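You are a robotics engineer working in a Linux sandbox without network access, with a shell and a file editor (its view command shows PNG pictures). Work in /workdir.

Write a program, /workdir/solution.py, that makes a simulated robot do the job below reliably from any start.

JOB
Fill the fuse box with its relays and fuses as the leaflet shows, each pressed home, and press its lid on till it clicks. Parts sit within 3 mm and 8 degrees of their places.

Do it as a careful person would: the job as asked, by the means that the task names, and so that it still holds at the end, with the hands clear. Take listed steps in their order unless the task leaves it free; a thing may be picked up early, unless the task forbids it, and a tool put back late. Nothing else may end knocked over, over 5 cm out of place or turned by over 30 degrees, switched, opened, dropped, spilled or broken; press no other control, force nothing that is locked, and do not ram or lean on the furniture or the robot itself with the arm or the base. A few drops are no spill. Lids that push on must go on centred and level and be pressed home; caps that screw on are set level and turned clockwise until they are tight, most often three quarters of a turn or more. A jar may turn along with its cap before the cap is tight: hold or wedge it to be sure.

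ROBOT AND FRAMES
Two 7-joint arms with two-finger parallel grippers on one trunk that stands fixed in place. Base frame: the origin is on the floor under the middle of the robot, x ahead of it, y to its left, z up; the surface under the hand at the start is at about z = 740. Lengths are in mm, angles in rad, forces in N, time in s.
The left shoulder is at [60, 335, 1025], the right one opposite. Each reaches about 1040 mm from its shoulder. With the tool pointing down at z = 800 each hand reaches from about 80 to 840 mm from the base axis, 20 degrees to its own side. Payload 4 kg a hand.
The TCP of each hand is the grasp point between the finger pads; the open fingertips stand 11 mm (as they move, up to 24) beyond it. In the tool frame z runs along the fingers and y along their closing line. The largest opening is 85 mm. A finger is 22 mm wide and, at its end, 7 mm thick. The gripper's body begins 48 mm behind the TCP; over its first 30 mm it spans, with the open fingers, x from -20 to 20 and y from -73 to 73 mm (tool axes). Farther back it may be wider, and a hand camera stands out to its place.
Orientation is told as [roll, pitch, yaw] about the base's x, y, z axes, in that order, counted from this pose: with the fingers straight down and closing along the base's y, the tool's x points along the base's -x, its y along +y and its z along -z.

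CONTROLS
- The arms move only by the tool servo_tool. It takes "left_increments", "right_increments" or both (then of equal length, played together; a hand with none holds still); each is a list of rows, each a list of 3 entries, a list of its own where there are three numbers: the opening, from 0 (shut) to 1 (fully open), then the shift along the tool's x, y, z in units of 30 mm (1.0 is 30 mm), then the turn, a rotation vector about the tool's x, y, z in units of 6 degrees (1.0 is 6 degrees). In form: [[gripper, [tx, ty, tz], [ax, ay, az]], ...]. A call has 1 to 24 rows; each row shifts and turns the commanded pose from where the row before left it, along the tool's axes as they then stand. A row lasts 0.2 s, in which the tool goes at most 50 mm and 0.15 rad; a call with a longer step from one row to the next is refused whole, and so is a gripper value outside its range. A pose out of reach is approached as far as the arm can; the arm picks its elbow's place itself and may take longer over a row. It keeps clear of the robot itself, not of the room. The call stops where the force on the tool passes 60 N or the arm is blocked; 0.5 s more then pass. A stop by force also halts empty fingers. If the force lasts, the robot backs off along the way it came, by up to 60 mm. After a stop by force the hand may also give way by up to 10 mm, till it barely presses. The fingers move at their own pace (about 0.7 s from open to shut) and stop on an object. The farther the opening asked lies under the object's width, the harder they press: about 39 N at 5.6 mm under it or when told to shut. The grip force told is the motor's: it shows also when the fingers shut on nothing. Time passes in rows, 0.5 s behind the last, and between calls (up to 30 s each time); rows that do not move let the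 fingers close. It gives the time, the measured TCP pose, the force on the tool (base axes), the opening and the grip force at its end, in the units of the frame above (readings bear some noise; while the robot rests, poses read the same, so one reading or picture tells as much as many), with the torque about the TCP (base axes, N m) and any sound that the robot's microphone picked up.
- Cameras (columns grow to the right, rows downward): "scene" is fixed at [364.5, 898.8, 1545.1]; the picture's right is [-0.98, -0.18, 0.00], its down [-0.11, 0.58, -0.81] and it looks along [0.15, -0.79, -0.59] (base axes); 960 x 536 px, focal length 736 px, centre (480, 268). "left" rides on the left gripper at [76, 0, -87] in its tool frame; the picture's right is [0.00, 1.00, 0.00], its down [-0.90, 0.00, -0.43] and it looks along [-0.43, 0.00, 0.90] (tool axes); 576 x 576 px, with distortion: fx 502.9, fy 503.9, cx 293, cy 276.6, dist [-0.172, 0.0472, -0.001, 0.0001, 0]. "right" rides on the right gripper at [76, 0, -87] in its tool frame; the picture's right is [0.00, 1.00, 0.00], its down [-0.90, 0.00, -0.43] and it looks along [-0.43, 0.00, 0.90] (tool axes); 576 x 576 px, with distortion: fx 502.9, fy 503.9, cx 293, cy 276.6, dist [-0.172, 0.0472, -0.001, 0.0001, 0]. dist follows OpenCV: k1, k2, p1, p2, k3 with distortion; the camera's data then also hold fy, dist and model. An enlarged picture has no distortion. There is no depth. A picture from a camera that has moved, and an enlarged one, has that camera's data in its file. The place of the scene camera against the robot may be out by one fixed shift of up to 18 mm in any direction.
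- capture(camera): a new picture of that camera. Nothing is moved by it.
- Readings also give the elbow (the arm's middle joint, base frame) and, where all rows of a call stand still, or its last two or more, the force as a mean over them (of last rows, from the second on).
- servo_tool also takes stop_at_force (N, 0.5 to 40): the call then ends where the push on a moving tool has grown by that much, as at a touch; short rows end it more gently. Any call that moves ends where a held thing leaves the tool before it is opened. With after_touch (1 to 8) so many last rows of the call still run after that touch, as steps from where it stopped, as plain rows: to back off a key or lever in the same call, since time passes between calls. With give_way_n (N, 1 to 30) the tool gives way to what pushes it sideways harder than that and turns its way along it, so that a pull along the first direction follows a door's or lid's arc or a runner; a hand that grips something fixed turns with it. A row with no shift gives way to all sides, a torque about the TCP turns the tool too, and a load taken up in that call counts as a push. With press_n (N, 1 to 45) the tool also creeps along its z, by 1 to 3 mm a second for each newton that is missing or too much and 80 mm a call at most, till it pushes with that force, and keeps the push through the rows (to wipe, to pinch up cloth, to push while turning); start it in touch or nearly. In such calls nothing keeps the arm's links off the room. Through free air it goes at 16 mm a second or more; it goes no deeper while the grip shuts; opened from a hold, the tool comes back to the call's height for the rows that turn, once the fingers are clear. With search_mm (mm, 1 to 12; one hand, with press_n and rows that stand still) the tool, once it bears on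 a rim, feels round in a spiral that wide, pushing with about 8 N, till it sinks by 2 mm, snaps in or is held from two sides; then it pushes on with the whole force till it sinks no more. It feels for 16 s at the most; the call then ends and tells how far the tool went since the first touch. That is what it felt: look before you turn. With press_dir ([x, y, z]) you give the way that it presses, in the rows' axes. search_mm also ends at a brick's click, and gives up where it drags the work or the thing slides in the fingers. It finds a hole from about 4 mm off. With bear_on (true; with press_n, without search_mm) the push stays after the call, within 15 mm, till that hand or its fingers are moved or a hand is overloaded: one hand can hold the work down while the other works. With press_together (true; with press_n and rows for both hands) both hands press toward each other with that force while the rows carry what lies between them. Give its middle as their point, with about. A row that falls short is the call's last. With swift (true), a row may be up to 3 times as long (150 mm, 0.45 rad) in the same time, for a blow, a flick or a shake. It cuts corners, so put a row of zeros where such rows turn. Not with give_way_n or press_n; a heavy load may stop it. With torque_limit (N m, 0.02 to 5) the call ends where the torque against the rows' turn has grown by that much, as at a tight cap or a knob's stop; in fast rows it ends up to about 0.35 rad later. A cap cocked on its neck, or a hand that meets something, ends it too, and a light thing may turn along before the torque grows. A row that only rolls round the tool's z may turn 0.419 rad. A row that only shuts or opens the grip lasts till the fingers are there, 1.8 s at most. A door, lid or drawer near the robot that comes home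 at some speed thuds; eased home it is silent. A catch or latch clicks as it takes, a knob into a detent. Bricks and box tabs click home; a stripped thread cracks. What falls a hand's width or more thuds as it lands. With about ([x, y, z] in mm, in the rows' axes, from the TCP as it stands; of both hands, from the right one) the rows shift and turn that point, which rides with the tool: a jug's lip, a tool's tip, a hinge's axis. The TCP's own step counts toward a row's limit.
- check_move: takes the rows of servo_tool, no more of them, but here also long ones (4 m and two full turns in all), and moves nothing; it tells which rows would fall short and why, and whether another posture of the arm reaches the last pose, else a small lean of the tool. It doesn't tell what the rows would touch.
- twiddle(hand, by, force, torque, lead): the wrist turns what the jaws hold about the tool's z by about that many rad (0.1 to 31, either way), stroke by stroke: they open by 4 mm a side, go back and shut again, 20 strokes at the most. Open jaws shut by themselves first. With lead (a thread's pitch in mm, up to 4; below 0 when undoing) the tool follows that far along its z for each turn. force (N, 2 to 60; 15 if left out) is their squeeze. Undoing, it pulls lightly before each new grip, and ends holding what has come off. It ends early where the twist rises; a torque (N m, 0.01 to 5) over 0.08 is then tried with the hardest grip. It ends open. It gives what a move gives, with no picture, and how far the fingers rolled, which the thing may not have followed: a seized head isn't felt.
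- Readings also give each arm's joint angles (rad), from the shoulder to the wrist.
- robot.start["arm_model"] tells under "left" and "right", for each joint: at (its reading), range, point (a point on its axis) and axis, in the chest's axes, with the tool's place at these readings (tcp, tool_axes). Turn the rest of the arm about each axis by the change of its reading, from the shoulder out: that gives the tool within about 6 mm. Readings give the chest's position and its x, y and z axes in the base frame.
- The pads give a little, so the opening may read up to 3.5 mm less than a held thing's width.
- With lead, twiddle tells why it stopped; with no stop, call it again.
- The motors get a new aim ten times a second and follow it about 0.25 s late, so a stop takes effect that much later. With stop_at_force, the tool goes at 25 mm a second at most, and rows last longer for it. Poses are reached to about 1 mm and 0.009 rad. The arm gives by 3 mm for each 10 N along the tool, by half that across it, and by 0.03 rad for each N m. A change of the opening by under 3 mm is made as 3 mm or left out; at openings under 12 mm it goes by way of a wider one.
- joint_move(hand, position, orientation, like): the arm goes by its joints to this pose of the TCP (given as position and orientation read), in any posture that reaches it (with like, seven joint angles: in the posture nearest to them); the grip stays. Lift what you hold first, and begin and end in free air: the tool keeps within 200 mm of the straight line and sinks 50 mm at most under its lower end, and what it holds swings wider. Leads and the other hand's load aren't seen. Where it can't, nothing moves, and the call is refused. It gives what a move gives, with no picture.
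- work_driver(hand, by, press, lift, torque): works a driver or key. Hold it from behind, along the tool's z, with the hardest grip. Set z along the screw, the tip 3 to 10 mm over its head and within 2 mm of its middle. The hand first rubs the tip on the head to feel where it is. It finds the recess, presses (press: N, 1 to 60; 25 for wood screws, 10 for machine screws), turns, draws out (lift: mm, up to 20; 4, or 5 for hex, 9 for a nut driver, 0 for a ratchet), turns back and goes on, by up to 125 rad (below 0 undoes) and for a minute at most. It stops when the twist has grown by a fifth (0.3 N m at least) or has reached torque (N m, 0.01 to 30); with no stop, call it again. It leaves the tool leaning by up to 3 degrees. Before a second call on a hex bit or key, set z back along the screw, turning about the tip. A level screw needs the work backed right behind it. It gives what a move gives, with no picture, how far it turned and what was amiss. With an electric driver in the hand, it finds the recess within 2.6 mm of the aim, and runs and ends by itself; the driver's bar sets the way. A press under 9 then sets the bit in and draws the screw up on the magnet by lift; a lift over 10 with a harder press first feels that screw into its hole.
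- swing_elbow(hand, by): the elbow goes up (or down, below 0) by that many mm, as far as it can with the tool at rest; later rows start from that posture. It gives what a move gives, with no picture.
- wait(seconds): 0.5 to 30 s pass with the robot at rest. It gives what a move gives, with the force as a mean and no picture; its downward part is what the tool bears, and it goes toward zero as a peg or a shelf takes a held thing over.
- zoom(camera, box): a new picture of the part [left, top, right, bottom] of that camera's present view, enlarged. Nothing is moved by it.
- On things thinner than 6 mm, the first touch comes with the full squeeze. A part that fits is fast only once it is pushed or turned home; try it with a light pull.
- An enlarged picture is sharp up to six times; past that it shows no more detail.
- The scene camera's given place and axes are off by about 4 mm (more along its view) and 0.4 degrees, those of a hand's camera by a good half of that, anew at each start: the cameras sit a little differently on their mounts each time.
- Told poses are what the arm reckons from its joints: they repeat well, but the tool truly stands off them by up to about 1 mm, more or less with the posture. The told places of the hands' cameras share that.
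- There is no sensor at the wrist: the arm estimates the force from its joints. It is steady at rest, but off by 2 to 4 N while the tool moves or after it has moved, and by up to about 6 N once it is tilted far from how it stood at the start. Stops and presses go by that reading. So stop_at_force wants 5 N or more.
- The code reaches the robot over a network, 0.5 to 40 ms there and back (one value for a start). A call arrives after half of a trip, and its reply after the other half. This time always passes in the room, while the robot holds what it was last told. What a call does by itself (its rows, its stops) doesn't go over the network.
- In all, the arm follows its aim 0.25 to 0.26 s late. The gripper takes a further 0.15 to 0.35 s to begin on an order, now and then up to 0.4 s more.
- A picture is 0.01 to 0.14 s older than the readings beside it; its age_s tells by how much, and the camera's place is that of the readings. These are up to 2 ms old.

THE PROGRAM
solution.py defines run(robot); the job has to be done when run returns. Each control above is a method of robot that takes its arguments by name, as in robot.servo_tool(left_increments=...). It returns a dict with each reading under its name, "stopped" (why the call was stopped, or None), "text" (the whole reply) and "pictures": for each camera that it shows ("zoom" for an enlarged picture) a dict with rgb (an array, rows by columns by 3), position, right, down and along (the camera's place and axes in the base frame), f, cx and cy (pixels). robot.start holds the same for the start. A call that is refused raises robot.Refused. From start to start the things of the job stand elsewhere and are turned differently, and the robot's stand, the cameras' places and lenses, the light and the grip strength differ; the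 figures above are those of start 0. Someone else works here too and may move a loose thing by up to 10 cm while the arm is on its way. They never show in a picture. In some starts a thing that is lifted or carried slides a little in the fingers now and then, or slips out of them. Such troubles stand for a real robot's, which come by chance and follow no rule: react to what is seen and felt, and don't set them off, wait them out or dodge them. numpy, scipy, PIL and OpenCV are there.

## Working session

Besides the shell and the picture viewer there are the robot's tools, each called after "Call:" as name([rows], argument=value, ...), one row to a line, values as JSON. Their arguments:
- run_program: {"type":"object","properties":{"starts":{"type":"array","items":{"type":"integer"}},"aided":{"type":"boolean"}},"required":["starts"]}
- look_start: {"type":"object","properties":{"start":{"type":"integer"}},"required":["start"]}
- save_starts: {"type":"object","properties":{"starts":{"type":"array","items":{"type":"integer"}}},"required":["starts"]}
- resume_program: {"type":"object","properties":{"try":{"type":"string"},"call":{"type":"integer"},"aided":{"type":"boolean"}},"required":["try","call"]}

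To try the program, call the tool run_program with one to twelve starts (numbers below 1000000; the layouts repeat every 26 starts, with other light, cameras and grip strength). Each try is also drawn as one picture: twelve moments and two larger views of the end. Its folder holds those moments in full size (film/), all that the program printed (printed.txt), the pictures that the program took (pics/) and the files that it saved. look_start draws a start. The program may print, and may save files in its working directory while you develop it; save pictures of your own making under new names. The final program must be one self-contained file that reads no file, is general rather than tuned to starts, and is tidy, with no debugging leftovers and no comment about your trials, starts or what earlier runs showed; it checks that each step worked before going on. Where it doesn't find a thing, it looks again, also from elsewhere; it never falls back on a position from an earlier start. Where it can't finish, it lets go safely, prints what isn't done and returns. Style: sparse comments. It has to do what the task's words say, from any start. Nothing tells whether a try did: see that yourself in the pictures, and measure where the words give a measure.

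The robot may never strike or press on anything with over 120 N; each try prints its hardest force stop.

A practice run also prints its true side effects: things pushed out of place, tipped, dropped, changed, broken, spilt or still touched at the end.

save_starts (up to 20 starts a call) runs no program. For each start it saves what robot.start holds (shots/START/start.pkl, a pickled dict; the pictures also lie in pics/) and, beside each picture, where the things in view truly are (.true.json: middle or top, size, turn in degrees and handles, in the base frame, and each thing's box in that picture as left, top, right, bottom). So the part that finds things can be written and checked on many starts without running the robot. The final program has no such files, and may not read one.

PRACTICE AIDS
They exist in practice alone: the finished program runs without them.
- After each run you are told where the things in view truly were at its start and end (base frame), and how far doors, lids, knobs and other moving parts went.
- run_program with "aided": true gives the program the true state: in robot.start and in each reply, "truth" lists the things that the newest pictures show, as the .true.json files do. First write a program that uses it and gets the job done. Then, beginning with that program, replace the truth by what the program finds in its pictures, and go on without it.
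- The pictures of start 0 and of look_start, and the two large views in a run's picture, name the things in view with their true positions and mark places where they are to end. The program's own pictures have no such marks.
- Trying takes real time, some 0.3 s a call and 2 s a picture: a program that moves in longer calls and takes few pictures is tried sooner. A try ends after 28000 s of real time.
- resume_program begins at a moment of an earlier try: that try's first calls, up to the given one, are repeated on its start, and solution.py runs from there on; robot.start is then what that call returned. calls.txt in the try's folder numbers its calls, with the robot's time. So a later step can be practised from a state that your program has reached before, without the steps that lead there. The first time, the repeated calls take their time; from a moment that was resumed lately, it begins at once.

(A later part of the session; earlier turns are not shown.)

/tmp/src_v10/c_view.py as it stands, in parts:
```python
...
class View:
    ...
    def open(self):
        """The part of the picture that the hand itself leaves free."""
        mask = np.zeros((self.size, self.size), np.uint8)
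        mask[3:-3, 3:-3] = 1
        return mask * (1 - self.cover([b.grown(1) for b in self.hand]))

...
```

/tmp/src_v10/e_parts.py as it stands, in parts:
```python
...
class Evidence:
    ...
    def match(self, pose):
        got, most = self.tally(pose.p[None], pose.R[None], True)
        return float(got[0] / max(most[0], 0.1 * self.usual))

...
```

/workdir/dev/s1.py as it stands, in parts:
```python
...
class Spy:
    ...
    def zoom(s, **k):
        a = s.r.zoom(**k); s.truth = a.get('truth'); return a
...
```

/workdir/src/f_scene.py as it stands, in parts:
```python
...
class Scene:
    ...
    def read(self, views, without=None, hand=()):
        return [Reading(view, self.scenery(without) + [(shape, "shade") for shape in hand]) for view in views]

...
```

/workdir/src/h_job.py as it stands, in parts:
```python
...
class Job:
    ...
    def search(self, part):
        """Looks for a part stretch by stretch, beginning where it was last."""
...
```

Call:
resume_program(try="051_start214", call=728, aided=true)

```text
start 214: the program ran to its end; ended at 1504 s after 18 calls; force stops 0; side effects: none; picture: runs/054_start214/film.png
truly, at the start (base frame, mm): black cube relay middle [798.0, 80.0, 754.0], turned -148.0 degrees; green cube relay middle [792.0, 137.0, 754.0], turned -152.0 degrees; black cube relay middle [794.0, -86.0, 754.0], turned 37.0 degrees; grey cube relay middle [713.0, 128.0, 772.0], turned -90.0 degrees; blue slim relay middle [759.0, -164.0, 756.0], turned -4.0 degrees; brown slim relay middle [795.0, -27.0, 748.0], turned 39.0 degrees; large orange fuse middle [621.0, 222.0, 747.0], turned -179.0 degrees; large red fuse middle [689.0, 234.0, 744.0], turned -126.0 degrees; large green fuse middle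 [399.0, 123.0, 744.0], turned -11.0 degrees; small red fuse middle [535.0, 30.0, 753.0], turned 112.0 degrees; small blue fuse middle [526.0, 80.0, 743.0], turned -133.0 degrees; small yellow fuse middle [548.0, 50.0, 751.0], turned 24.0 degrees; small white fuse middle [504.0, 92.0, 743.0], turned 126.0 degrees; small red fuse middle [560.0, 130.0, 751.0], turned 143.0 degrees; small purple fuse middle [567.0, 222.0, 746.0], turned 60.0 degrees; small blue fuse middle [535.0, -32.0, 743.0], turned -82.0 degrees
truly, at the end (base frame, mm): black cube relay middle [693.0, -162.0, 791.0], turned -90.0 degrees; green cube relay middle [693.0, -118.0, 792.0], turned -91.0 degrees; black cube relay middle [693.0, -74.0, 791.0], turned -90.0 degrees; grey cube relay middle [693.0, -206.0, 791.0], turned -90.0 degrees; blue slim relay middle [650.0, -64.0, 791.0], turned -90.0 degrees; brown slim relay middle [650.0, -216.0, 791.0], turned -90.0 degrees; large orange fuse middle [650.0, -99.0, 784.0], turned -90.0 degrees; large red fuse middle [650.0, -139.0, 784.0], turned 90.0 degrees; large green fuse middle [650.0, -180.0, 784.0], turned -90.0 degrees; small red fuse middle [611.0, -165.0, 784.0], turned 90.0 degrees; small blue fuse middle [526.0, 80.0, 743.0], turned -133.0 degrees; small yellow fuse middle [548.0, 51.0, 751.0], turned 24.0 degrees; small white fuse middle [611.0, -140.0, 784.0], turned 90.0 degrees; small red fuse middle [561.0, 130.0, 751.0], turned 143.0 degrees; small purple fuse middle [567.0, 223.0, 746.0], turned 60.0 degrees; small blue fuse middle [535.0, -32.0, 743.0], turned -82.0 degrees
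{'stop_at_force': 7} 1498.2 [611.0, -164.8, 817.3] [1.4, -0.9, 3.9] 0.0 heard None None
servo_tool {'stop_at_force': 38} 1500.9 [611.9, -164.3, 816.6] [-7.8, -4.3, 31.9] 0.0 heard None None
servo_tool {} 1501.6 [611.9, -164.5, 817.0] [0.2, -1.6, 6.2] 0.0 heard None None
servo_tool {} 1503.1 [610.3, -164.6, 859.3] [0.9, -1.5, 1.1] 0.0 heard None None
the red small fuse does not click
[{'name': 'small red fuse', 'centre': [611.0, -165.0, 784.0], 'size': [5.0, 19.0, 19.0], 'yaw': 90.0, 'tilt': 90, 'foot_top_z': [775.0, 794.0]}, {'name': 'small blue fuse', 'centre': [526.0, 80.0, 743.0], 'size': [5.0, 19.0, 19.0], 'yaw': -133.0, 'tilt': 90, 'foot_top_z': [740.0, 745.0]}, {'name': 'small yellow fuse', 'centre': [548.0, 51.0, 751.0], 'size': [5.0, 19.0, 19.0], 'yaw': 24.0, 'tilt': 90, 'foot_top_z': [748.0, 753.0]}, {'name': 'small white fuse', 'centre': [611.0, -140.0, 784.0], 'size': [5.0, 19.0, 19.0], 'yaw': 90.0, 'tilt': 1, 'foot_top_z': [774.0, 794.0]}, {'name': 'small red fuse', 'centre': [561.0, 130.0, 751.0], 'size': [5.0, 19.0, 19.0], 'yaw': 143.0, 'tilt': 90, 'foot_top_z': [748.0, 753.0]}, {'name': 'small purple fuse', 'centre': [567.0, 223.0, 746.0], 'size': [5.0, 19.0, 19.0], 'yaw': 60.0, 'tilt': 115, 'foot_top_z': [740.0, 752.0]}, {'name': 'small blue fuse', 'centre': [535.0, -32.0, 743.0], 'size': [5.0, 19.0, 19.0], 'yaw': -82.0, 'tilt': 90, 'foot_top_z': [740.0, 745.0]}]
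servo_tool {} 1504.3 [610.1, -164.3, 900.1] [0.3, -1.1, 2.0] 85.7 heard None None
[{'name': 'small red fuse', 'centre': [611.0, -165.0, 784.0], 'size': [5.0, 19.0, 19.0], 'yaw': 90.0, 'tilt': 90, 'foot_top_z': [775.0, 794.0]}, {'name': 'small blue fuse', 'centre': [526.0, 80.0, 743.0], 'size': [5.0, 19.0, 19.0], 'yaw': -133.0, 'tilt': 90, 'foot_top_z': [740.0, 745.0]}, {'name': 'small yellow fuse', 'centre': [548.0, 51.0, 751.0], 'size': [5.0, 19.0, 19.0], 'yaw': 24.0, 'tilt': 90, 'foot_top_z': [748.0, 753.0]}, {'name': 'small white fuse', 'centre': [611.0, -140.0, 784.0], 'size': [5.0, 19.0, 19.0], 'yaw': 90.0, 'tilt': 1, 'foot_top_z': [774.0, 794.0]}, {'name': 'small red fuse', 'centre': [561.0, 130.0, 751.0], 'size': [5.0, 19.0, 19.0], 'yaw': 143.0, 'tilt': 90, 'foot_top_z': [748.0, 753.0]}, {'name': 'small purple fuse', 'centre': [567.0, 223.0, 746.0], 'size': [5.0, 19.0, 19.0], 'yaw': 60.0, 'tilt': 115, 'foot_top_z': [740.0, 752.0]}, {'name': 'small blue fuse', 'centre': [535.0, -32.0, 743.0], 'size': [5.0, 19.0, 19.0], 'yaw': -82.0, 'tilt': 90, 'foot_top_z': [740.0, 745.0]}]
```

```bash
cd /workdir; ls runs/054_start214/pics; ls runs/051_start214/pics | grep png | sort -n | awk -F_ '$1>=660 && $1<=775' | tr '\n' ' '; python - <<'E'
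import cv2, numpy as np, glob, os
fs = sorted([f for f in glob.glob('runs/051_start214/pics/*zoom.png') if 660 <= int(os.path.basename(f).split('_')[0]) <= 775], key=lambda f:int(os.path.basename(f).split('_')[0]))
fs = fs[:12] + sorted(glob.glob('runs/054_start214/pics/*zoom.png'))[-3:]
ims=[]
for f in fs:
    im=cv2.resize(cv2.imread(f),(320,320),interpolation=cv2.INTER_AREA); cv2.putText(im,f.split('/')[1][:3]+' '+os.path.basename(f)[:4],(3,16),0,.55,(0,255,255),1); ims.append(im)
ims+= [ims[0]*0]*(-len(ims)%5)
cv2.imwrite('/tmp/m.png',np.vstack([np.hstack(ims[i:i+5]) for i in range(0,len(ims),5)]))
E
```

```text
793_right.json
793_right.png
794_zoom.json
794_zoom.png
803_right.json
803_right.png
804_zoom.json
804_zoom.png
806_right.json
806_right.png
807_zoom.json
807_zoom.png
661_zoom.png 674_zoom.png 675_zoom.png 689_zoom.png 691_zoom.png 701_zoom.png 703_zoom.png 717_zoom.png 718_zoom.png 727_zoom.png 729_zoom.png 741_zoom.png 743_zoom.png 757_zoom.png 760_zoom.png 763_zoom.png 765_zoom.png 
```

View /tmp/m.png

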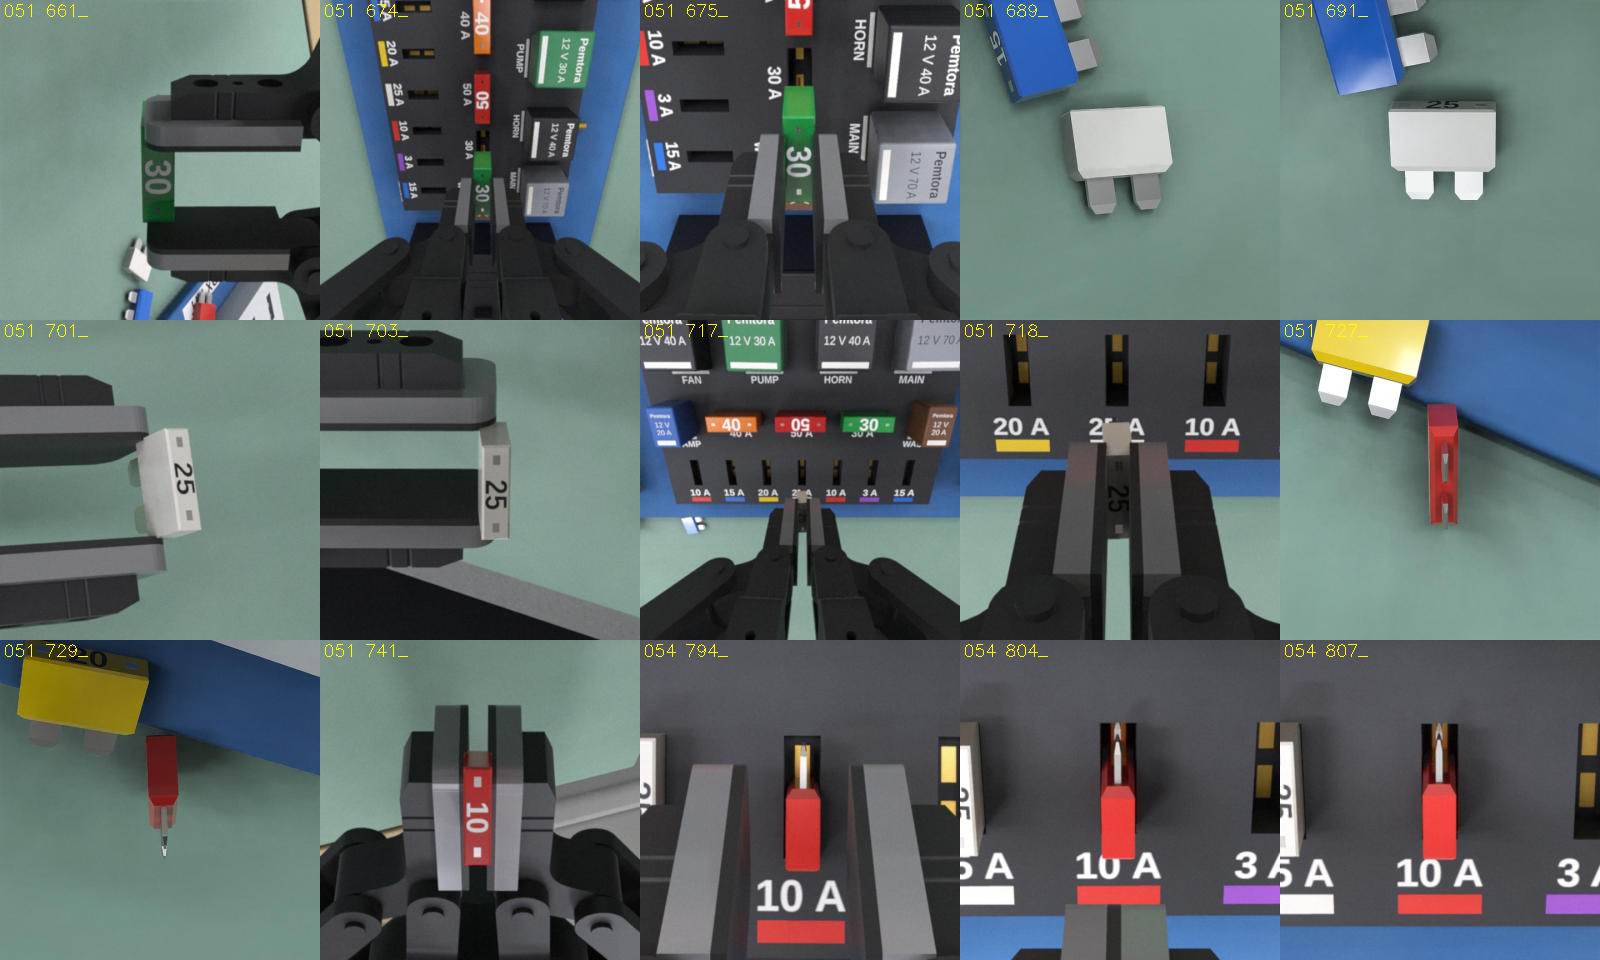

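```bash
cd /workdir; python - <<'E'
import cv2, numpy as np, glob, os
fs = sorted([f for f in glob.glob('runs/051_start214/pics/*zoom.png') if 741 <= int(os.path.basename(f).split('_')[0]) <= 830], key=lambda f:int(os.path.basename(f).split('_')[0]))
fs = fs[:15]
ims=[]
for f in fs:
    im=cv2.resize(cv2.imread(f),(320,320),interpolation=cv2.INTER_AREA); cv2.putText(im,f.split('/')[1][:3]+' '+os.path.basename(f)[:4],(3,16),0,.55,(0,255,255),1); ims.append(im)
ims+= [ims[0]*0]*(-len(ims)%5)
cv2.imwrite('/tmp/m.png',np.vstack([np.hstack(ims[i:i+5]) for i in range(0,len(ims),5)]))
E
cat src/g_plan.py
```

```text
# ---------------------------------------------------------------- holds and plans

HOVER = 45.0
NEVER = 1e3
DEPTHS = np.array([1.3, 2.1, 2.8, 3.6, 4.4, 5.5, 7, 8.2, 10, 12.5, 16, 20])


@dataclass(eq=False)
class Hold:
    """The tool's pose in a part's frame, the width between the pads and how big a patch they bite on."""
    tool: Pose
    width: float
    bite: np.ndarray

    def __getitem__(self, which):
        return Hold(self.tool[which], self.width, self.bite[which])

    def opening(self, spare):
        return max(self.width + 2 * spare, 12.5)

    def hand(self, spare):
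        """The room that the hand takes up while it closes from so far off."""
        pairs = zip(fingers(self.width), fingers(self.opening(spare)))
        return [block(*np.c_[c.min(0), c.max(0)]) for c in (np.vstack([a.corners(), b.corners()]) for a, b in pairs)] + HAND_BODY


def hold_of(kind, tools):
    """Holds from tool poses that all close along the same axis of the part."""
    shape = LID_HANDLE if kind is LID else kind.blocks[0]
    axis = np.abs(tools.R[0, :, 1]).argmax()
    flat = np.delete(np.arange(3), axis)
    face = np.zeros((25 * 25, 3))
    face[:, flat] = np.mgrid[-1:1:25j, -1:1:25j].reshape(2, -1).T * shape.half[flat]
    width, within_face = 2 * shape.half[axis], (shape.half - np.abs(face))[:, flat].min(1)

    def bite(tools):
        x, _, z = np.moveaxis((shape.pose(face) - tools.p[:, None]) @ tools.R, -1, 0)
        x, z = np.abs(x) - 6.5, z - tip_reach(width) + 4.5
        within_pad = 4.5 - np.hypot(x.clip(0), z.clip(0)) - np.maximum(x, z).clip(None, 0)
        return 2 * np.minimum(within_pad, within_face).max(1).clip(0.1)
    return Hold(tools, width, in_batches(bite, tools))


def settled(kind, tool):
    """The hold once the pads lie flat on the part."""
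    axis = np.eye(3)[np.abs(tool.R[:2, 1]).argmax()]
    tool = tool.turned(swing(tool.R[:, 1], axis * np.sign(axis @ tool.R[:, 1])), np.zeros(3))
    return hold_of(kind, (tool + -axis * (axis @ tool.p))[None])[0]


def holds_at(kind, axis, grips):
    """Holds from pairs of approach and place of the fingertips, each with the camera on either side."""
    shape = LID_HANDLE if kind is LID else kind.blocks[0]
    way, tip = np.array(grips * 2).transpose(1, 0, 2)
    R = frame(way, np.cross(np.eye(3)[axis], way) * np.repeat([[1], [-1]], len(grips), 0))
    return hold_of(kind, Pose(shape.pose(tip) - way * tip_reach(2 * shape.half[axis]), R))


@cache
def picking_holds(kind):
    if kind is LID:
        ways = spin(X, np.arange(-45, 46, 7.5)) @ -Z
        holds = holds_at(kind, 0, [(way, Z * height) for way in ways for height in (-5.5, -4.5, -3, -1.5, 0)])
        return [holds[gap(kind.blocks[:1], holds.hand(5), holds.tool) > 0.5]]
    half, result = kind.half, []
    for axis in (0, 1):
        grips = []
        for way in spin(np.eye(3)[axis], np.arange(0, 360, 15)) @ -Z:
            side = np.cross(np.eye(3)[axis], way)
            deep, wide = np.abs(way) @ half, np.abs(side) @ half
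            depths = DEPTHS[DEPTHS < 2 * deep + 1]
            shifts = [0] + [s * (11 + wide - cover) for s in (-1, 1) for cover in (4, 5.5, 7, 9, 11, 14, 18) if cover < 11 + wide]
            grips += [(way, way * (depth - deep) + side * shift) for depth in depths for shift in shifts]
        holds = holds_at(kind, axis, grips)
        result.append(holds[holds.bite > 1])
    return result


@cache
def taking_holds(kind):
    """The few holds that a hand takes a part over with: by the head, or clear of the head from the side."""
    half, result = kind.half, []
    deep = min(0.8 * half[2], 10)
    for axis in (0, 1):
        side = np.eye(3)[1 - axis]
        grips = [(way, Z * (half[2] - depth)) for way in spin(np.eye(3)[axis], [0, -14, 14, -26, 26]) @ -Z
                 for depth in (deep, 0.78 * deep, 0.58 * deep)]
        grips += [(way, way * reach + Z * (half[2] - deep - 13)) for way in (side, -side)
                  for reach in (-min(2, 0.4 * half @ side), half @ side)]
        result.append(holds_at(kind, axis, grips))
    return result


def rough_holds(arm, part):
    """Grips on corners or pins, good enough to lift a part out of a tight spot."""
    sideways, found = unit(np.cross(part.pose.p - arm.shoulder, Z)), {}
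    for lean, yaw in itertools.product((0, 12, 24, 36), range(0, 360, 10)):
        R = part.pose.R.T @ spin(sideways, lean) @ spin(Z, yaw) @ DOWN
        if effort(arm, part.pose @ Pose([0, 0, 0], R).back(35)) >= NEVER:
            continue
        x, y, z = (part.kind.skin @ R).T
        shift, tip = (g.reshape(-1, 1) for g in np.meshgrid(np.arange(-12, 13, 2), z.min() + DEPTHS[DEPTHS < np.ptp(z) + 1]))
        inside = np.minimum(11 - np.abs(x - shift), tip - z)
        sides = np.array([-y, y])[:, None]
        ends, touching = (np.where(inside > margin, sides, -99).max(-1) for margin in (-2, 1))
        contact = (inside > 1) & (sides > touching[..., None] - 0.7)
        starts, stops = (np.array([np.where(contact, sense * u, -99).max(-1) for u in (x, z)]) for sense in (-1, 1))
        skew = np.linalg.norm(np.clip(-starts - stops[:, ::-1], 0, None).max(1), axis=0) / touching.sum(0).clip(1)
        bite = np.minimum(1.25 * np.where(contact, inside, 0).max(-1).min(0), 6)
        bite /= np.sqrt(1 + (skew / 0.25) ** 2 + ((ends - touching).sum(0) / 3) ** 2)
        for k in np.flatnonzero((bite > 1) & (touching.min(0) > 0)):
            width = 2 * np.ceil(ends[:, k].sum() / 2)
            place = [shift[k, 0], (ends[1, k] - ends[0, k]) / 2, tip[k, 0] - tip_reach(width)]
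            found.setdefault(width, []).append((R @ place, R, bite[k]))
    return [Hold(Pose(p, R), width, np.array(bite)) for width, (p, R, bite) in ((w, zip(*rows)) for w, rows in found.items())]


def crowding(room):
    return np.where(room < 0.7, NEVER, 0.35 * np.clip(3 - room, 0, None))


def nearness(tools, pose, distance, degrees):
    return np.exp(-(degrees_between(tools.R, pose.R) / degrees) ** 2 - np.sum((tools.p - pose.p) ** 2, -1) / distance ** 2)


def effort(arm, tools):
    strain = arm.strain(tools.p, tools.R)
    return np.where(strain > 0.9, NEVER, 2 * strain ** 2) + 2 * sum(nearness(tools, pose, 60, 25) for pose in arm.missed)


def passing_cost(giving, taking):
    """Per pair of holds: the cost of both hands meeting on the part."""
    first, second = np.mgrid[:len(giving.bite), :len(taking.bite)].reshape(2, -1)
    relative = giving.tool[first].inverse() @ taking.tool[second]
    apart = np.degrees(np.arccos(relative.R[:, 2, 2].clip(-1, 1)))
    room = np.full(len(apart), -1.0)
    some = np.flatnonzero((apart > 55) & (apart < 140))
    room[some] = gap(giving.hand(3.5), taking.hand(3.5), relative[some])
    return (1 + crowding(room) + ((apart - 90) / 70) ** 2 + 6 / taking.bite[second] ** 2).reshape(len(giving.bite), -1)


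@cache
def passing_table(kind):
    return np.block([[passing_cost(a, b) for b in taking_holds(kind)] for a in taking_holds(kind)])


@dataclass
class Pick:
    cost: float
    arm: Arm = None
    hold: Hold = None
    spare: float = 0.0
    rough: bool = False

    def __lt__(self, other):
        return self.cost < other.cost


class Planner:
    """Weighs the ways of getting a part from where it lies to its seat; a hand-over costs about 1."""
    GRADES = ((5.5, 4, 0), (3.5, 2, 0.5), (2, 0.7, 2))
    DETOUR = 6.0

    def __init__(self, scene, arms, part, wariness=1.0):
        self.scene, self.arms, self.part, self.wariness = scene, arms, part, wariness
        self.takers = [] if part.kind is LID else taking_holds(part.kind)
        self.onward = {arm: np.concatenate([self.seating_cost(arm, holds) for holds in self.takers] + [[]]) for arm in arms}
        for _ in range(3 if self.takers else 0):
            for arm, other in (arms, arms[::-1]):
                self.onward[arm] = np.minimum(self.onward[arm], (passing_table(part.kind) + self.onward[other]).min(1))

    def other(self, arm):
        return self.arms[arm is self.arms[0]]

    def seating_cost(self, arm, holds):
        return np.min([self.cost_at(seat, arm, holds) for seat in self.scene.seats(self.part)], 0)

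    def best_seat(self, arm, hold):
        return np.argmin([self.cost_at(seat, arm, hold[None])[0] for seat in self.scene.seats(self.part)])

    def cost_at(self, seat, arm, holds):
        kind, tools = self.part.kind, seat @ holds.tool
        tilt = angle(tools.R[..., 2], -Z)
        off_centre = np.abs((holds.tool.inverse() @ Pose(Z * kind.half[2])).p[:, 0])
        cost = (np.maximum(effort(arm, tools), effort(arm, tools + Z * HOVER)) + (tilt / 30) ** 2 + (off_centre / 7) ** 2
                + 12 / holds.bite ** 2 + 1.5 * (kind in (LARGE, SMALL) and holds.width > 10) + NEVER * (tilt > 32))
        some = cost < NEVER
        if some.any():
            cost[some] += crowding(self.scene.room(tools[some], holds.hand(3), 0, self.part))
        return cost

    def passing_options(self, arm, holds):
        costs = np.hstack([passing_cost(holds, takers) for takers in self.takers] + [np.zeros((len(holds.bite), 0))])
        return costs + self.onward[self.other(arm)]

    def next_hold(self, arm, hold, extra=lambda tool: 0):
        """The cost of handing the part over, and the other hand's hold for it."""
        costs = self.passing_options(arm, hold[None])[0]
        takers = [holds[k] for holds in self.takers for k in range(len(holds.bite))]
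        if not takers:
            return NEVER, None
        k = np.argmin(costs + [extra(take.tool) for take in takers])
        return costs[k], takers[k]

    def picking_cost(self, arm, holds, extra, limit):
        """The holds that cost less than the limit to pick the part up with, cheapest first, and their spare openings."""
        tools = self.part.pose @ holds.tool
        tilt = angle(tools.R[..., 2], -Z)
        cost = (np.maximum(effort(arm, tools), effort(arm, tools + 30 * way_out(tools))) + 0.8 * (tilt / 45) ** 2
                + 9 / (holds.bite - 0.8 * (holds.width < 7)) ** 2 + NEVER * (tilt > 50) + extra(arm, tools))
        some = cost < limit
        holds, tools, grades = holds[some], tools[some], []
        for spare, margin, price in self.GRADES:
            room = np.min([self.scene.room(tools + rise * way_out(tools), holds.hand(spare), margin, self.part)
                           for rise in (0, 12)], 0)
            grades.append(np.where(room < -0.8, NEVER, self.wariness * (price + 0.3 * np.clip(1.2 - room, 0, None) ** 2)))
        cost = cost[some] + np.min(grades, 0)
        order = np.argsort(cost)[:np.sum(cost < limit)]
        return holds[order], cost[order], np.array(self.GRADES)[np.argmin(grades, 0)[order], 0]

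    def pick(self, extra=lambda arm, tools: 0, detour=DETOUR):
        best = Pick(NEVER)
        for arm, holds in itertools.product(self.arms, picking_holds(self.part.kind)):
            holds, cost, spare = self.picking_cost(arm, holds, extra, best.cost)
            for first in range(0, len(cost), 100):
                if cost[first] < best.cost:
                    rows = np.s_[first:first + 100]
                    total = cost[rows] + np.minimum(self.seating_cost(arm, holds[rows]),
                                                    self.passing_options(arm, holds[rows]).min(1, initial=detour))
                    k = first + total.argmin()
                    best = min(best, Pick(total.min(), arm, holds[k], spare[k]))
        for arm in self.arms if best.cost > detour + 2 and self.takers else ():
            for holds in rough_holds(arm, self.part):
                holds, cost, spare = self.picking_cost(arm, holds, extra, best.cost - detour - 1)
                if len(cost):
                    best = Pick(cost[0] + detour + 1, arm, holds[0], spare[0], True)
        return best


def way_out(tools):
    """Upward, as nearly as the pads allow."""
    closing = tools.R[..., 1]
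    return unit(Z - closing * closing[..., 2:])
```

View /tmp/m.png

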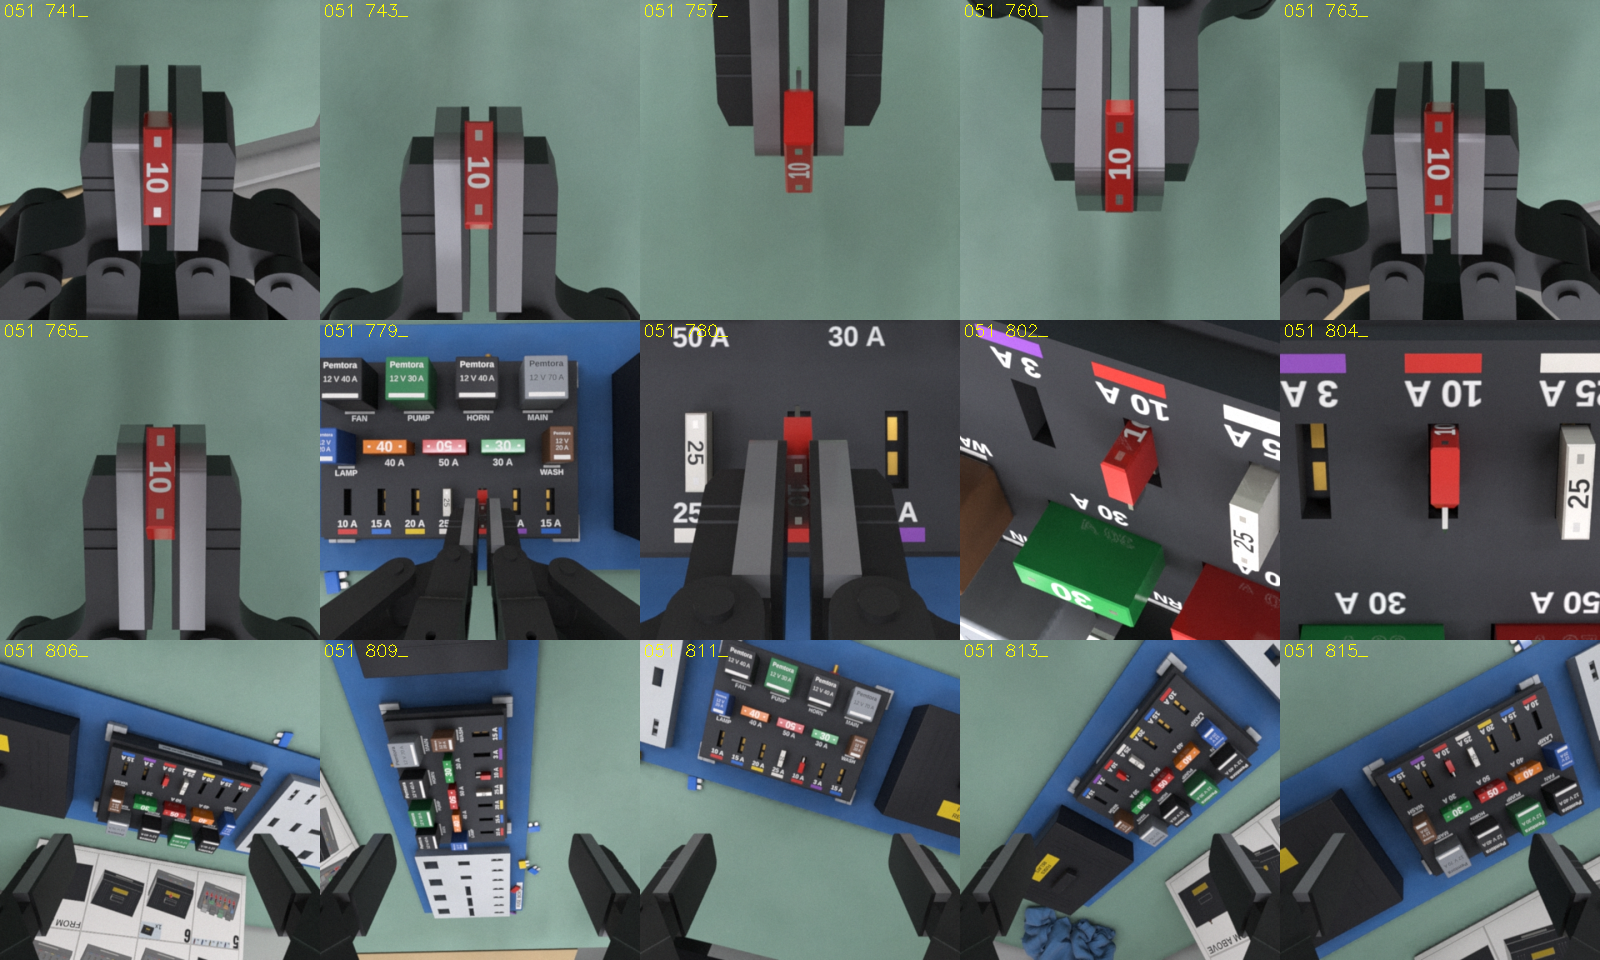

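```bash
cd /workdir; sed -n 90,320p src/e_parts.py; cat src/c_view.py | sed -n 1,110p
```

```text
          "blue": ((0.35, 0.67, 1.22), 0.15, 0.4, 0.3), "brown": ((0.77, 0.52, 0.37), 0.15, 0.4, 0.2),
          "orange": ((1.45, 0.8, 0.22), 0.15, 0.4, 0.3), "red": ((1.3, 0.33, 0.3), 0.15, 0.4, 0.3),
          "yellow": ((1.44, 1.23, 0.24), 0.15, 0.4, 0.3), "purple": ((0.9, 0.5, 1.15), 0.15, 0.4, 0.3),
          "white": ((1.46, 1.44, 1.39), 0.13, 0.3, 0.2), "metal": ((1.42, 1.39, 1.35), 0.3, 0.5, 0.1),
          "table": ((0.83, 1.0, 0.895), 0.13, 0.2, 0.0), "board": ((0.36, 0.58, 0.86), 0.18, 0.3, 0.03),
          "holder": ((1.33, 1.33, 1.33), 0.14, 0.1, 0.0), "plain": ((1.1, 1.1, 1.11), 0.3, 0.6, 0.0),
          "shade": ((0.55, 0.57, 0.6), 0.3, 0.4, 0.0)}
PAINT_NAMES = list(PAINTS) + ["pocket", "any"]
GRID = (140, 140, 36)


def colour_cells(rgb):
    r, g, b = np.moveaxis(rgb, -1, 0)
    index = [(r - g + 1.2) / 0.02, ((r + g) / 2 - b + 1.2) / 0.02, (r + g + b) / 0.18]
    return np.ravel_multi_index([i.astype(np.int32) for i in index], GRID, mode="clip").astype(np.int32)


@cache
def palette():
    """For each paint, how likely each colour cell is, in thousandths."""
    rng, count, table = np.random.default_rng(0), 200_000, np.zeros((len(PAINT_NAMES), np.prod(GRID)), np.float16)
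    for k, (colour, spread, shaded, glaring) in enumerate(PAINTS.values()):
        shade = np.where(rng.random(count) < shaded, rng.uniform(0.3, 1, count), np.abs(rng.normal(1, spread, count)))
        glare = rng.exponential(0.025, count) * glaring + (rng.random(count) < glaring) * rng.exponential(0.7, count) ** 2
        lit = (np.outer(shade, colour) * rng.normal(1, 0.017 if spread < 0.3 else 0.03, (count, 3))) ** 2.2 + glare[:, None]
        seen = np.minimum(lit ** (1 / 2.2), rng.uniform(1.4, 2.1, (count, 1))) + rng.normal(0, 0.012, (count, 3))
        counts = np.bincount(colour_cells(seen), minlength=np.prod(GRID)).reshape(GRID).astype(np.float32)
        table[k] = (950 * ndimage.gaussian_filter(counts, 0.7) + 50 * ndimage.gaussian_filter(counts, 2.5)).ravel() / count
    table[-1] = table[:-2].mean(0)
    table[-2] = np.maximum(*(table[PAINT_NAMES.index(paint)] for paint in ("shade", "board")))
    return table


class Reading:
    """A picture set against the known scenery: what each pixel should show, and how likely its colour is there."""

    def __init__(self, view, scenery):
        self.view, self.level = view, 1.0
        names = np.full((view.size, view.size), PAINT_NAMES.index("any"), np.uint8)
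        self.depth = np.full(names.shape, 5000, np.float32)
        for shape, paint in scenery:
            window, rays = view.window(shape)
            depth = shape.hit(view.camera.p, rays)
            nearer = depth < self.depth[window]
            names[window][nearer], self.depth[window][nearer] = PAINT_NAMES.index(paint), depth[nearer]
        rgb = self.colours()
        plain = {paint: rgb[::4, ::4][((names == PAINT_NAMES.index(paint)) & (view.open > 0))[::4, ::4]]
                 for paint in ("table", "board", "holder")}
        levels = np.concatenate([pixels.sum(-1) / sum(PAINTS[paint][0]) for paint, pixels in plain.items()])
        self.level = float(np.percentile(levels, 60) if len(levels) > 1500 else 1.1 * np.mean(rgb))
        self.table, self.cells = plain["table"] / self.level, colour_cells(rgb / self.level)
        slack, self.depth = int(np.clip(1.1 * view.f / np.median(self.depth), 1, 12)), np.float16(self.depth)
        self.usual = np.max([palette()[np.roll(names, shift, (0, 1)), self.cells]
                             for shift in ((0, 0), (slack, slack), (slack, -slack), (-slack, slack), (-slack, -slack))], 0)

    def colours(self, window=np.s_[:, :]):
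        rgb = cv2.GaussianBlur(self.view.rgb[window].astype(np.float32), (0, 0), 0.7)
        return rgb / self.level / (1 + (self.view.arm.cast - 1) * np.clip((255 - rgb.min(-1, keepdims=True)) / 50, 0, 1))

    def favour(self, paint, against=None, window=np.s_[:, :]):
        """From -1 to 1: how much better the paint explains each pixel than the scenery does."""
        cells = self.cells[window]
        usual = self.usual[window] if against is None else palette()[PAINT_NAMES.index(against), cells]
        own, anything = (np.float32(palette()[k, cells]) for k in (PAINT_NAMES.index(paint), -1))
        usual = np.minimum(np.float32(usual), 1.5 if paint in ("white", "grey") else np.inf)
        odds = (own + 2e-4) / (usual + 0.3 * anything + 2e-4)
        return np.tanh(np.log(odds) / 2.5) * self.view.open[window]


# ---------------------------------------------------------------- finding a part's pose

@cache
def body_samples(kind):
    """Points on the three faces and nine edges that show from the side of +x, +y and +z."""
    nodes, shares = np.polynomial.legendre.leggauss(4)
    faces, edges = [], []
    for i, j, k in ((0, 1, 2), (1, 2, 0), (2, 0, 1)):
        u, v, w = np.eye(3)[[i, j, k]]
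        faces += [[*kind.half * (u + a * v + b * w), i, p * q * kind.half[j] * kind.half[k]]
                  for (a, p), (b, q) in itertools.product(zip(nodes, shares), repeat=2)]
        edges += [[*(kind.half - 0.2) * (t * u + a * v + b * w), i, kind.half[i] / 3 * (0.6 if a == b else 1)]
                  for a, b in ((1, 1), (1, -1), (-1, 1)) for t in np.linspace(-0.8, 0.8, 6)]
    return np.array(faces, np.float32), np.array(edges, np.float32)


@cache
def trim_samples(kind):
    """Points on the faces and edges of the pins and of the mark on the head."""
    faces, edges, length = [], [], kind.pin_length
    for x, y, way, width in kind.pins:
        root, axis = np.array([x, y, -kind.half[2]]), int(way[1])
        for t in (0.2, 0.5, 0.75):
            faces += [[*root + way * s * width - Z * t * length, 1 - axis, width * length / 6] for s in (-0.25, 0.25)]
            edges += [[*root + way * s * width - Z * t * length, 2, length / 4] for s in (-0.5, 0.5)]
        edges.append([*root - Z * length, axis, width / 2])
    if kind.mark:
        x, _, depth, width = kind.mark
        for y in np.linspace(-0.4, 0.4, 5) * width:
            faces.append([x, y, kind.half[2] + 0.05, 2, 0.6 * depth * width])
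            edges += [[x + s * depth, y, kind.half[2] + 0.05, 1, width / 5] for s in (-0.5, 0.5)]
    return np.array(faces, np.float32), np.array(edges, np.float32)


def edge_field(rgb, blur):
    """Thin edges, each given as twice the angle that it runs at."""
    tones = cv2.GaussianBlur(np.sqrt(rgb + 0.1), (0, 0), 0.9) * 300
    dx, dy = (cv2.Sobel(tones, cv2.CV_32F, *order) for order in ((1, 0), (0, 1)))
    strength = np.sqrt(np.sum(dx ** 2 + dy ** 2, -1))
    grain = np.median(strength) + 4
    thin = cv2.Canny(dx.astype(np.int16), dy.astype(np.int16), grain, 1.5 * grain, L2gradient=True) > 0
    field = np.dstack([np.sum(dy ** 2 - dx ** 2, -1), -2 * np.sum(dx * dy, -1)])
    field *= (thin / (strength ** 2 + (4 * grain) ** 2))[..., None]
    return cv2.GaussianBlur(field, (0, 0), blur) * 2.5 * blur


class Evidence:
    """Patches of several pictures about one place, to judge poses of a part by."""

    def __init__(self, readings, part, place, sharpness, others=()):
        self.kind = kind = part.kind
        reach = kind.radius * 1.25 + kind.pin_length + 6
        size = int(2 * reach * sharpness)
        self.fills, self.lines = (np.zeros((len(readings) * size, size, n), np.float32) for n in (4, 3))
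        self.matrices, self.eyes = [], []
        for reading in readings:
            view = reading.view
            zoom = sharpness / view.scale(place)
            warp = np.c_[zoom * np.eye(2), size / 2 - zoom * view.project(place)]
            window = view.window(Block(Pose(place, view.camera.R), np.array([reach + 2, reach + 2, 0])))[0]
            if view.open[window].size == 0 or not view.shows(place + CORNERS * kind.half.min()).any():
                continue
            local = warp + np.c_[np.zeros((2, 2)), zoom * np.array([window[1].start, window[0].start])]

            def cut(image, how=cv2.INTER_LINEAR, border=cv2.BORDER_CONSTANT):
                image = cv2.GaussianBlur(image, (0, 0), 0.4 / zoom) if zoom < 0.7 and how != cv2.INTER_NEAREST else image
                return cv2.warpAffine(image, local, (size, size), flags=how, borderMode=border)

            depth, taken = np.float32(reading.depth), np.zeros(reading.depth.shape, bool)
            for shape in others:
                area, rays = view.window(shape)
                hit = shape.hit(view.camera.p, rays)
                taken[area] |= np.isfinite(hit)
                depth[area] = np.minimum(depth[area], hit)
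            maps = [reading.favour(part.colour, None, window), reading.favour(kind.trim, None, window),
                    reading.favour(kind.trim, part.colour, window)]
            maps = cut(np.dstack([np.where(taken[window], np.minimum(m, 0), m) for m in maps]))
            free = cut(view.open[window].astype(np.float32), cv2.INTER_NEAREST)
            edges = edge_field(cut(reading.colours(window), cv2.INTER_CUBIC, cv2.BORDER_REPLICATE).clip(0), 1.7) * free[..., None]
            depth = cut(depth[window], cv2.INTER_NEAREST) * free
            for atlas, layer in ((self.fills, cv2.GaussianBlur(maps, (0, 0), 1.5)), (self.lines, edges)):
                atlas[len(self.eyes) * size:][1:size - 1, 1:-1] = np.dstack([layer, depth])[1:-1, 1:-1]
            lens = np.r_[warp, [[0, 0, 1]]] @ np.array([[view.f, 0, view.centre[0]], [0, view.f, view.centre[1]], [0, 0, 1]])
            self.matrices.append(lens @ view.camera.R.T)
            self.eyes.append(view.camera.p)
        self.size, self.sharpness, self.count = size, sharpness, len(self.eyes)
        self.matrices, self.eyes = np.array(self.matrices), np.array(self.eyes)
        self.usual = 40 * np.prod(kind.half) ** (2 / 3) * self.count

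    def look_up(self, atlas, axes, origin, eye, points):
        x, y, z = np.moveaxis((axes.reshape(-1, 3) @ points.T).reshape(*origin.shape, -1) + origin[..., None], 2, 0)
        rows = np.clip(y / z, 0, self.size - 1) + np.arange(self.count, dtype=np.float32)[:, None] * self.size
        values = cv2.remap(atlas, (x / z).reshape(len(x), -1), rows.reshape(len(x), -1), cv2.INTER_LINEAR).reshape(*x.shape, -1)
        far = np.linalg.norm(eye, axis=-1, keepdims=True)
        return values, values[..., -1] > far - (eye / far) @ points.T - 1.5

    def match(self, pose):
        got, most = self.tally(pose.p[None], pose.R[None], True)
        return float(got[0] / max(most[0], 0.1 * self.usual))

    def score(self, p, R, trim, penalty, bar=0.0):
        got = in_batches(lambda poses: self.tally(poses.p, poses.R, trim, bar)[0], Pose(p, R), 200)
        return got / self.usual - penalty(p, R)

    def tally(self, p, R, trim, bar=0.0):
        """Per pose: the evidence for it and the evidence that a perfect match would give."""
        half = self.kind.half.astype(np.float32)
        eye = np.einsum("nvi,nij->nvj", self.eyes - p[:, None], R).astype(np.float32)
        axes = (self.matrices @ R[:, None]).astype(np.float32)
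        origin = np.einsum("vij,nvj->nvi", self.matrices, p[:, None] - self.eyes).astype(np.float32)
        du, dv = np.moveaxis((axes[:, :, :2] - (origin[..., :2] / origin[..., 2:])[..., None] * axes[:, :, 2:]), 2, 0)
        square = du ** 2 + dv ** 2 + 1e-6
        cos, sin, stretch = (du ** 2 - dv ** 2) / square, 2 * du * dv / square, np.sqrt(square) / origin[..., 2:] / self.sharpness
        facing = np.abs(eye) / np.linalg.norm(eye, axis=-1, keepdims=True)
        per_length = 0.4 * np.sqrt(np.prod(half) ** (2 / 3) * 4)
        got, most = 0, 0
        sets = [(body_samples(self.kind), axes * np.sign(eye)[:, :, None], np.abs(eye))]
        for k, ((faces, edges), mirrored, sight_from) in enumerate(sets + ([(trim_samples(self.kind), axes, eye)] if trim else [])):
            values, clear = self.look_up(self.fills, mirrored, origin, sight_from, faces[:, :3])
            area, fill = facing[..., faces[:, 3].astype(int)] * faces[:, 4], values[..., k]
            if k:
                before, behind = self.body_along(eye, faces[:, :3])
                area, fill = area * ~before, np.where(behind, values[..., 2], fill) - 0.25
            got += np.sum(area * np.where(clear, fill, np.maximum(fill, 0)), (1, 2))
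            most += np.sum(area * np.where(clear, 1, np.maximum(fill, 0)), (1, 2))
            values, clear = self.look_up(self.lines, mirrored, origin, sight_from, edges[:, :3])
            axis = edges[:, 3].astype(int)
            length = per_length * stretch[..., axis] * edges[:, 4] * clear
            if k:
                length *= 0.5 * ~self.body_along(eye, edges[:, :3])[0]
            got += np.sum(length * (values[..., 0] * cos[..., axis] + values[..., 1] * sin[..., axis] - 0.15), (1, 2))
            most += np.sum(length * 0.6, (1, 2))
            got -= 0 if k else bar * most
        return got, most

    def body_along(self, eye, points):
        """Whether the body lies before and whether it lies behind each point, as seen from the eye."""
        inverse = 1 / (eye[:, :, None] + 1e-6)
        a, b = (-self.kind.half - points) * inverse, (self.kind.half - points) * inverse
        enter, leave = np.minimum(a, b).max(-1), np.maximum(a, b).min(-1)
        return (enter < leave) & (enter > 0), (enter < leave) & (enter <= 0)


def evolve(score, p, R, schedule, rng, freedom=1):
    """Moves each of the best poses toward the best of its random neighbours, round after round."""
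    shares = unit(np.log(8.5 / np.arange(1, 9))) ** 2
    for keep, shift, twist in schedule:
        if keep < len(p):
            best = np.argsort(-score(p, R))[:keep]
            p, R = p[best], R[best]
        steps = rng.normal(size=(len(p), 16, 6)) * np.repeat([shift, twist], 3) * freedom
        steps = np.concatenate([steps, -steps, 0 * steps[:, :1]], 1)
        marks = score((p[:, None] + steps[..., :3]).reshape(-1, 3),
                      turn(steps[..., 3:].reshape(-1, 3)) @ np.repeat(R, 33, 0)).reshape(len(p), -1)
        step = shares @ np.take_along_axis(steps, np.argsort(-marks, 1)[:, :8, None], 1)
        p, R = p + step[:, :3], turn(step[:, 3:]) @ R
    order = np.argsort(-score(p, R))
    return p[order], R[order]


# ---------------------------------------------------------------- pictures

def sample(image, pixels):
    flat = np.asarray(pixels, np.float32).reshape(-1, 2)
    padded = np.resize(flat, (len(flat) // 1024 + 1, 1024, 2))
    values = cv2.remap(image, padded, None, cv2.INTER_LINEAR, borderMode=cv2.BORDER_REPLICATE)
    return values.reshape(-1, *image.shape[2:])[:len(flat)].reshape(*np.shape(pixels)[:-1], *image.shape[2:])


class View:
    def __init__(self, picture, arm):
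        self.arm, self.rgb = arm, picture["rgb"]
        self.f, self.centre = picture["f"], np.array([picture["cx"], picture["cy"]]) - 0.5
        self.size = self.rgb.shape[0]
        self.tool = arm.pose
        self.hand = [b.at(self.tool) for b in fingers(arm.width) + [PALM]]
        self.place()

    def place(self):
        self.camera = self.tool @ CAMERA @ Pose(self.arm.mount_error[:3], turn(self.arm.mount_error[3:]))

    @cached_property
    def open(self):
        """The part of the picture that the hand itself leaves free."""
        mask = np.zeros((self.size, self.size), np.uint8)
        mask[3:-3, 3:-3] = 1
        return mask * (1 - self.cover([b.grown(1) for b in self.hand]))

    def cover(self, blocks):
        mask = np.zeros((self.size, self.size), np.uint8)
        for b in blocks:
            pixels = np.clip(self.project(b.corners()), -3e4, 3e4)
            cv2.fillConvexPoly(mask, cv2.convexHull(np.round(pixels * 8).astype(np.int32)), 1, shift=3)
        return mask

    def project(self, points):
        v = (points - self.camera.p) @ self.camera.R
        return self.centre + self.f * v[..., :2] / np.maximum(v[..., 2:], 1e-3)

    def rays(self, pixels):
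        xy = (np.asarray(pixels, float) - self.centre) / self.f
        return unit(np.concatenate([xy, np.ones_like(xy[..., :1])], -1) @ self.camera.R.T)

    def window(self, shape):
        """The rectangle of the picture that a block may cover, and the rays through it."""
        corners = shape.corners()
        pixels = self.project(corners)
        if ((corners - self.camera.p) @ self.camera.R[:, 2]).min() < 1:
            pixels = np.array([[0, 0], [self.size, self.size]])
        (left, top), (right, bottom) = (np.clip(ends, 0, self.size).astype(int) for ends in (pixels.min(0), pixels.max(0) + 2))
        x, y = (np.float32((np.arange(*ends) - c) / self.f)[:, None] for ends, c in zip(((left, right), (top, bottom)), self.centre))
        across, down, along = np.float32(self.camera.R.T)
        return np.s_[top:bottom, left:right], (x * across + (y * down + along)[:, None]) / np.sqrt(1 + x.T ** 2 + y ** 2)[..., None]

    def on_level(self, pixels, height):
        rays = self.rays(pixels)
        return self.camera.p + rays * (height - self.camera.p[2]) / np.minimum(rays[..., 2:], -1e-3)

    def scale(self, point):
        """Pixels to the millimetre at a point."""
        return self.f / np.maximum((point - self.camera.p) @ self.camera.R[:, 2], 1)

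    def shows(self, points, screens=()):
        return (sample(self.open, self.project(points)) > 0) & ~hidden(self.camera.p, points, screens)

    def edges(self, points, along, reach, bright=None):
        """Seeks edges within reach (mm) of points: gives each one's pixel, way across and contrast."""
        pixels = self.project(points)
        way = unit(self.project(points + 0.1 * along) - pixels)
        across = way[:, ::-1] * [-1, 1]
        span = max(2.0, reach * self.scale(points.mean(0)))
        steps = np.linspace(-span - 1, span + 1, 2 * int(min(span * 1.5, 24)) + 5)
        line = pixels[:, None] + across[:, None] * steps[:, None]
        tones = np.sqrt(cv2.GaussianBlur(self.rgb.astype(np.float32), (0, 0), 0.8) + 10)
        profile = np.mean([sample(tones, line + k * way[:, None]) for k in (-1.5, 0, 1.5)], 0)
        slope = profile[:, 2:] - profile[:, :-2]
        if bright is None:
            slope = np.linalg.norm(slope, axis=-1)
        else:
            sense = np.sign(np.sum((self.project(points + 0.1 * bright) - pixels) * across, -1))
            slope = np.maximum(slope.max(-1) * (sense[:, None] > 0), -slope.min(-1) * (sense[:, None] < 0)).clip(0)
        steps, rows = steps[1:-1], np.arange(len(points))
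        peaks = slope[:, 1:-1] * (slope[:, 1:-1] >= np.maximum(slope[:, :-2], slope[:, 2:]))
        best = 1 + np.argmax(np.sqrt(peaks) * np.exp(-0.5 * (steps[1:-1] / span) ** 2), 1)
        a, b, c = (slope[rows, best + k] for k in (-1, 0, 1))
        offset = steps[best] + (steps[1] - steps[0]) * np.clip(0.5 * (a - c) / np.minimum(a - 2 * b + c, -1e-6), -1, 1)
        return pixels + across * offset[:, None], way, peaks[rows, best - 1]

    def planes(self, pixels, way):
        return unit(np.cross(self.rays(pixels), self.rays(pixels + way)))


def view_pose(target, azimuth, incline, distance, roll=0.0):
    """The tool pose whose camera faces the target, which shows above the fingers."""
    ray = spin(Z, azimuth) @ spin(Y, -incline) @ -Z
    R = frame(ray, spin(Z, azimuth) @ Y) @ spin(Z, roll) @ spin(X, -7)
    return Pose(target - distance * ray, R) @ CAMERA.inverse()


def solve(jacobian, misses, weights, prior_misses, prior_spread):
    """One weighted least-squares step with a Gaussian prior."""
    stiffness = np.diag(1 / np.square(prior_spread)) if np.ndim(prior_spread) == 1 else np.linalg.inv(prior_spread)
    weighted = jacobian.T * weights
    return -np.linalg.solve(weighted @ jacobian + stiffness, weighted @ misses + stiffness @ prior_misses)


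def gap_between(pose, other):
    return np.r_[pose.p - other.p, turn_of(pose.R @ other.R.T)]
```

```bash
cd /workdir; python - <<'E'
import glob,re,collections
rows=[]
for f in sorted(glob.glob('runs/04[0-9]_start*/debug.txt')+glob.glob('runs/050_start*/debug.txt')):
    L=open(f).read().split('\n'); part=None
    for i,l in enumerate(L):
        m=re.match(r'^([a-z ]+ (?:relay|fuse)) ',l)
        if m: part=m.group(1)
        if l.startswith('   box'):
            own=re.search(r'own shift (.*) turn (.*) flip.*match ([\-\d.]+)',L[i+1])
            # outcome
            out='ok'
            for k in L[i+1:i+12]:
                if re.match(r'^([a-z ]+) ',k) and not k.startswith(' '): break
                if 'TROUBLE' in k: out=k.strip()[8:]; break
            rows.append((f[5:17],part,float(own.group(3)) if own else None,own and own.group(2),out))
by=collections.defaultdict(list)
for r in rows: by[r[1].split()[-2]].append(r)
import numpy as np
for k,v in by.items():
    ms=np.array([r[2] if r[2] is not None else -1 for r in v])
    print(k,len(v),np.histogram(ms,[-2,-.9,0,.1,.2,.3,.42,.5,.6,.7,2])[0], 'fails',sum(r[4]!='ok' for r in v))
for r in rows:
    if r[4]!='ok' or (r[2] is not None and r[2]<0.42 and 'small' in r[1]): print(r)
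E
```

```text
cube 192 [ 0  0  0  1 16 39 24 13 19 80] fails 0
slim 97 [16  0  0  0  0 19 19 10 11 22] fails 1
large 145 [145   0   0   0   0   0   0   0   0   0] fails 1
small 341 [341   0   0   0   0   0   0   0   0   0] fails 6
('042_start96/', 'blue small fuse', None, None, 'the blue small fuse does not click 1532.4')
('042_start96/', 'blue small fuse', None, None, 'the blue small fuse does not click 1640.5')
('042_start96/', 'yellow small fuse', None, None, 'the yellow small fuse has slipped out of the fingers 1964.1')
('043_start124', 'white small fuse', None, None, 'the white small fuse has slipped out of the fingers 1194.6')
('045_start140', 'brown slim relay', None, None, 'the brown slim relay did not go in 758.2')
('045_start144', 'blue small fuse', None, None, 'the blue small fuse does not click 992.8')
('045_start146', 'blue small fuse', None, None, 'the blue small fuse has slipped out of the fingers 1305.5')
('050_start148', 'orange large fuse', None, None, 'the orange large fuse does not click 972.7')
```

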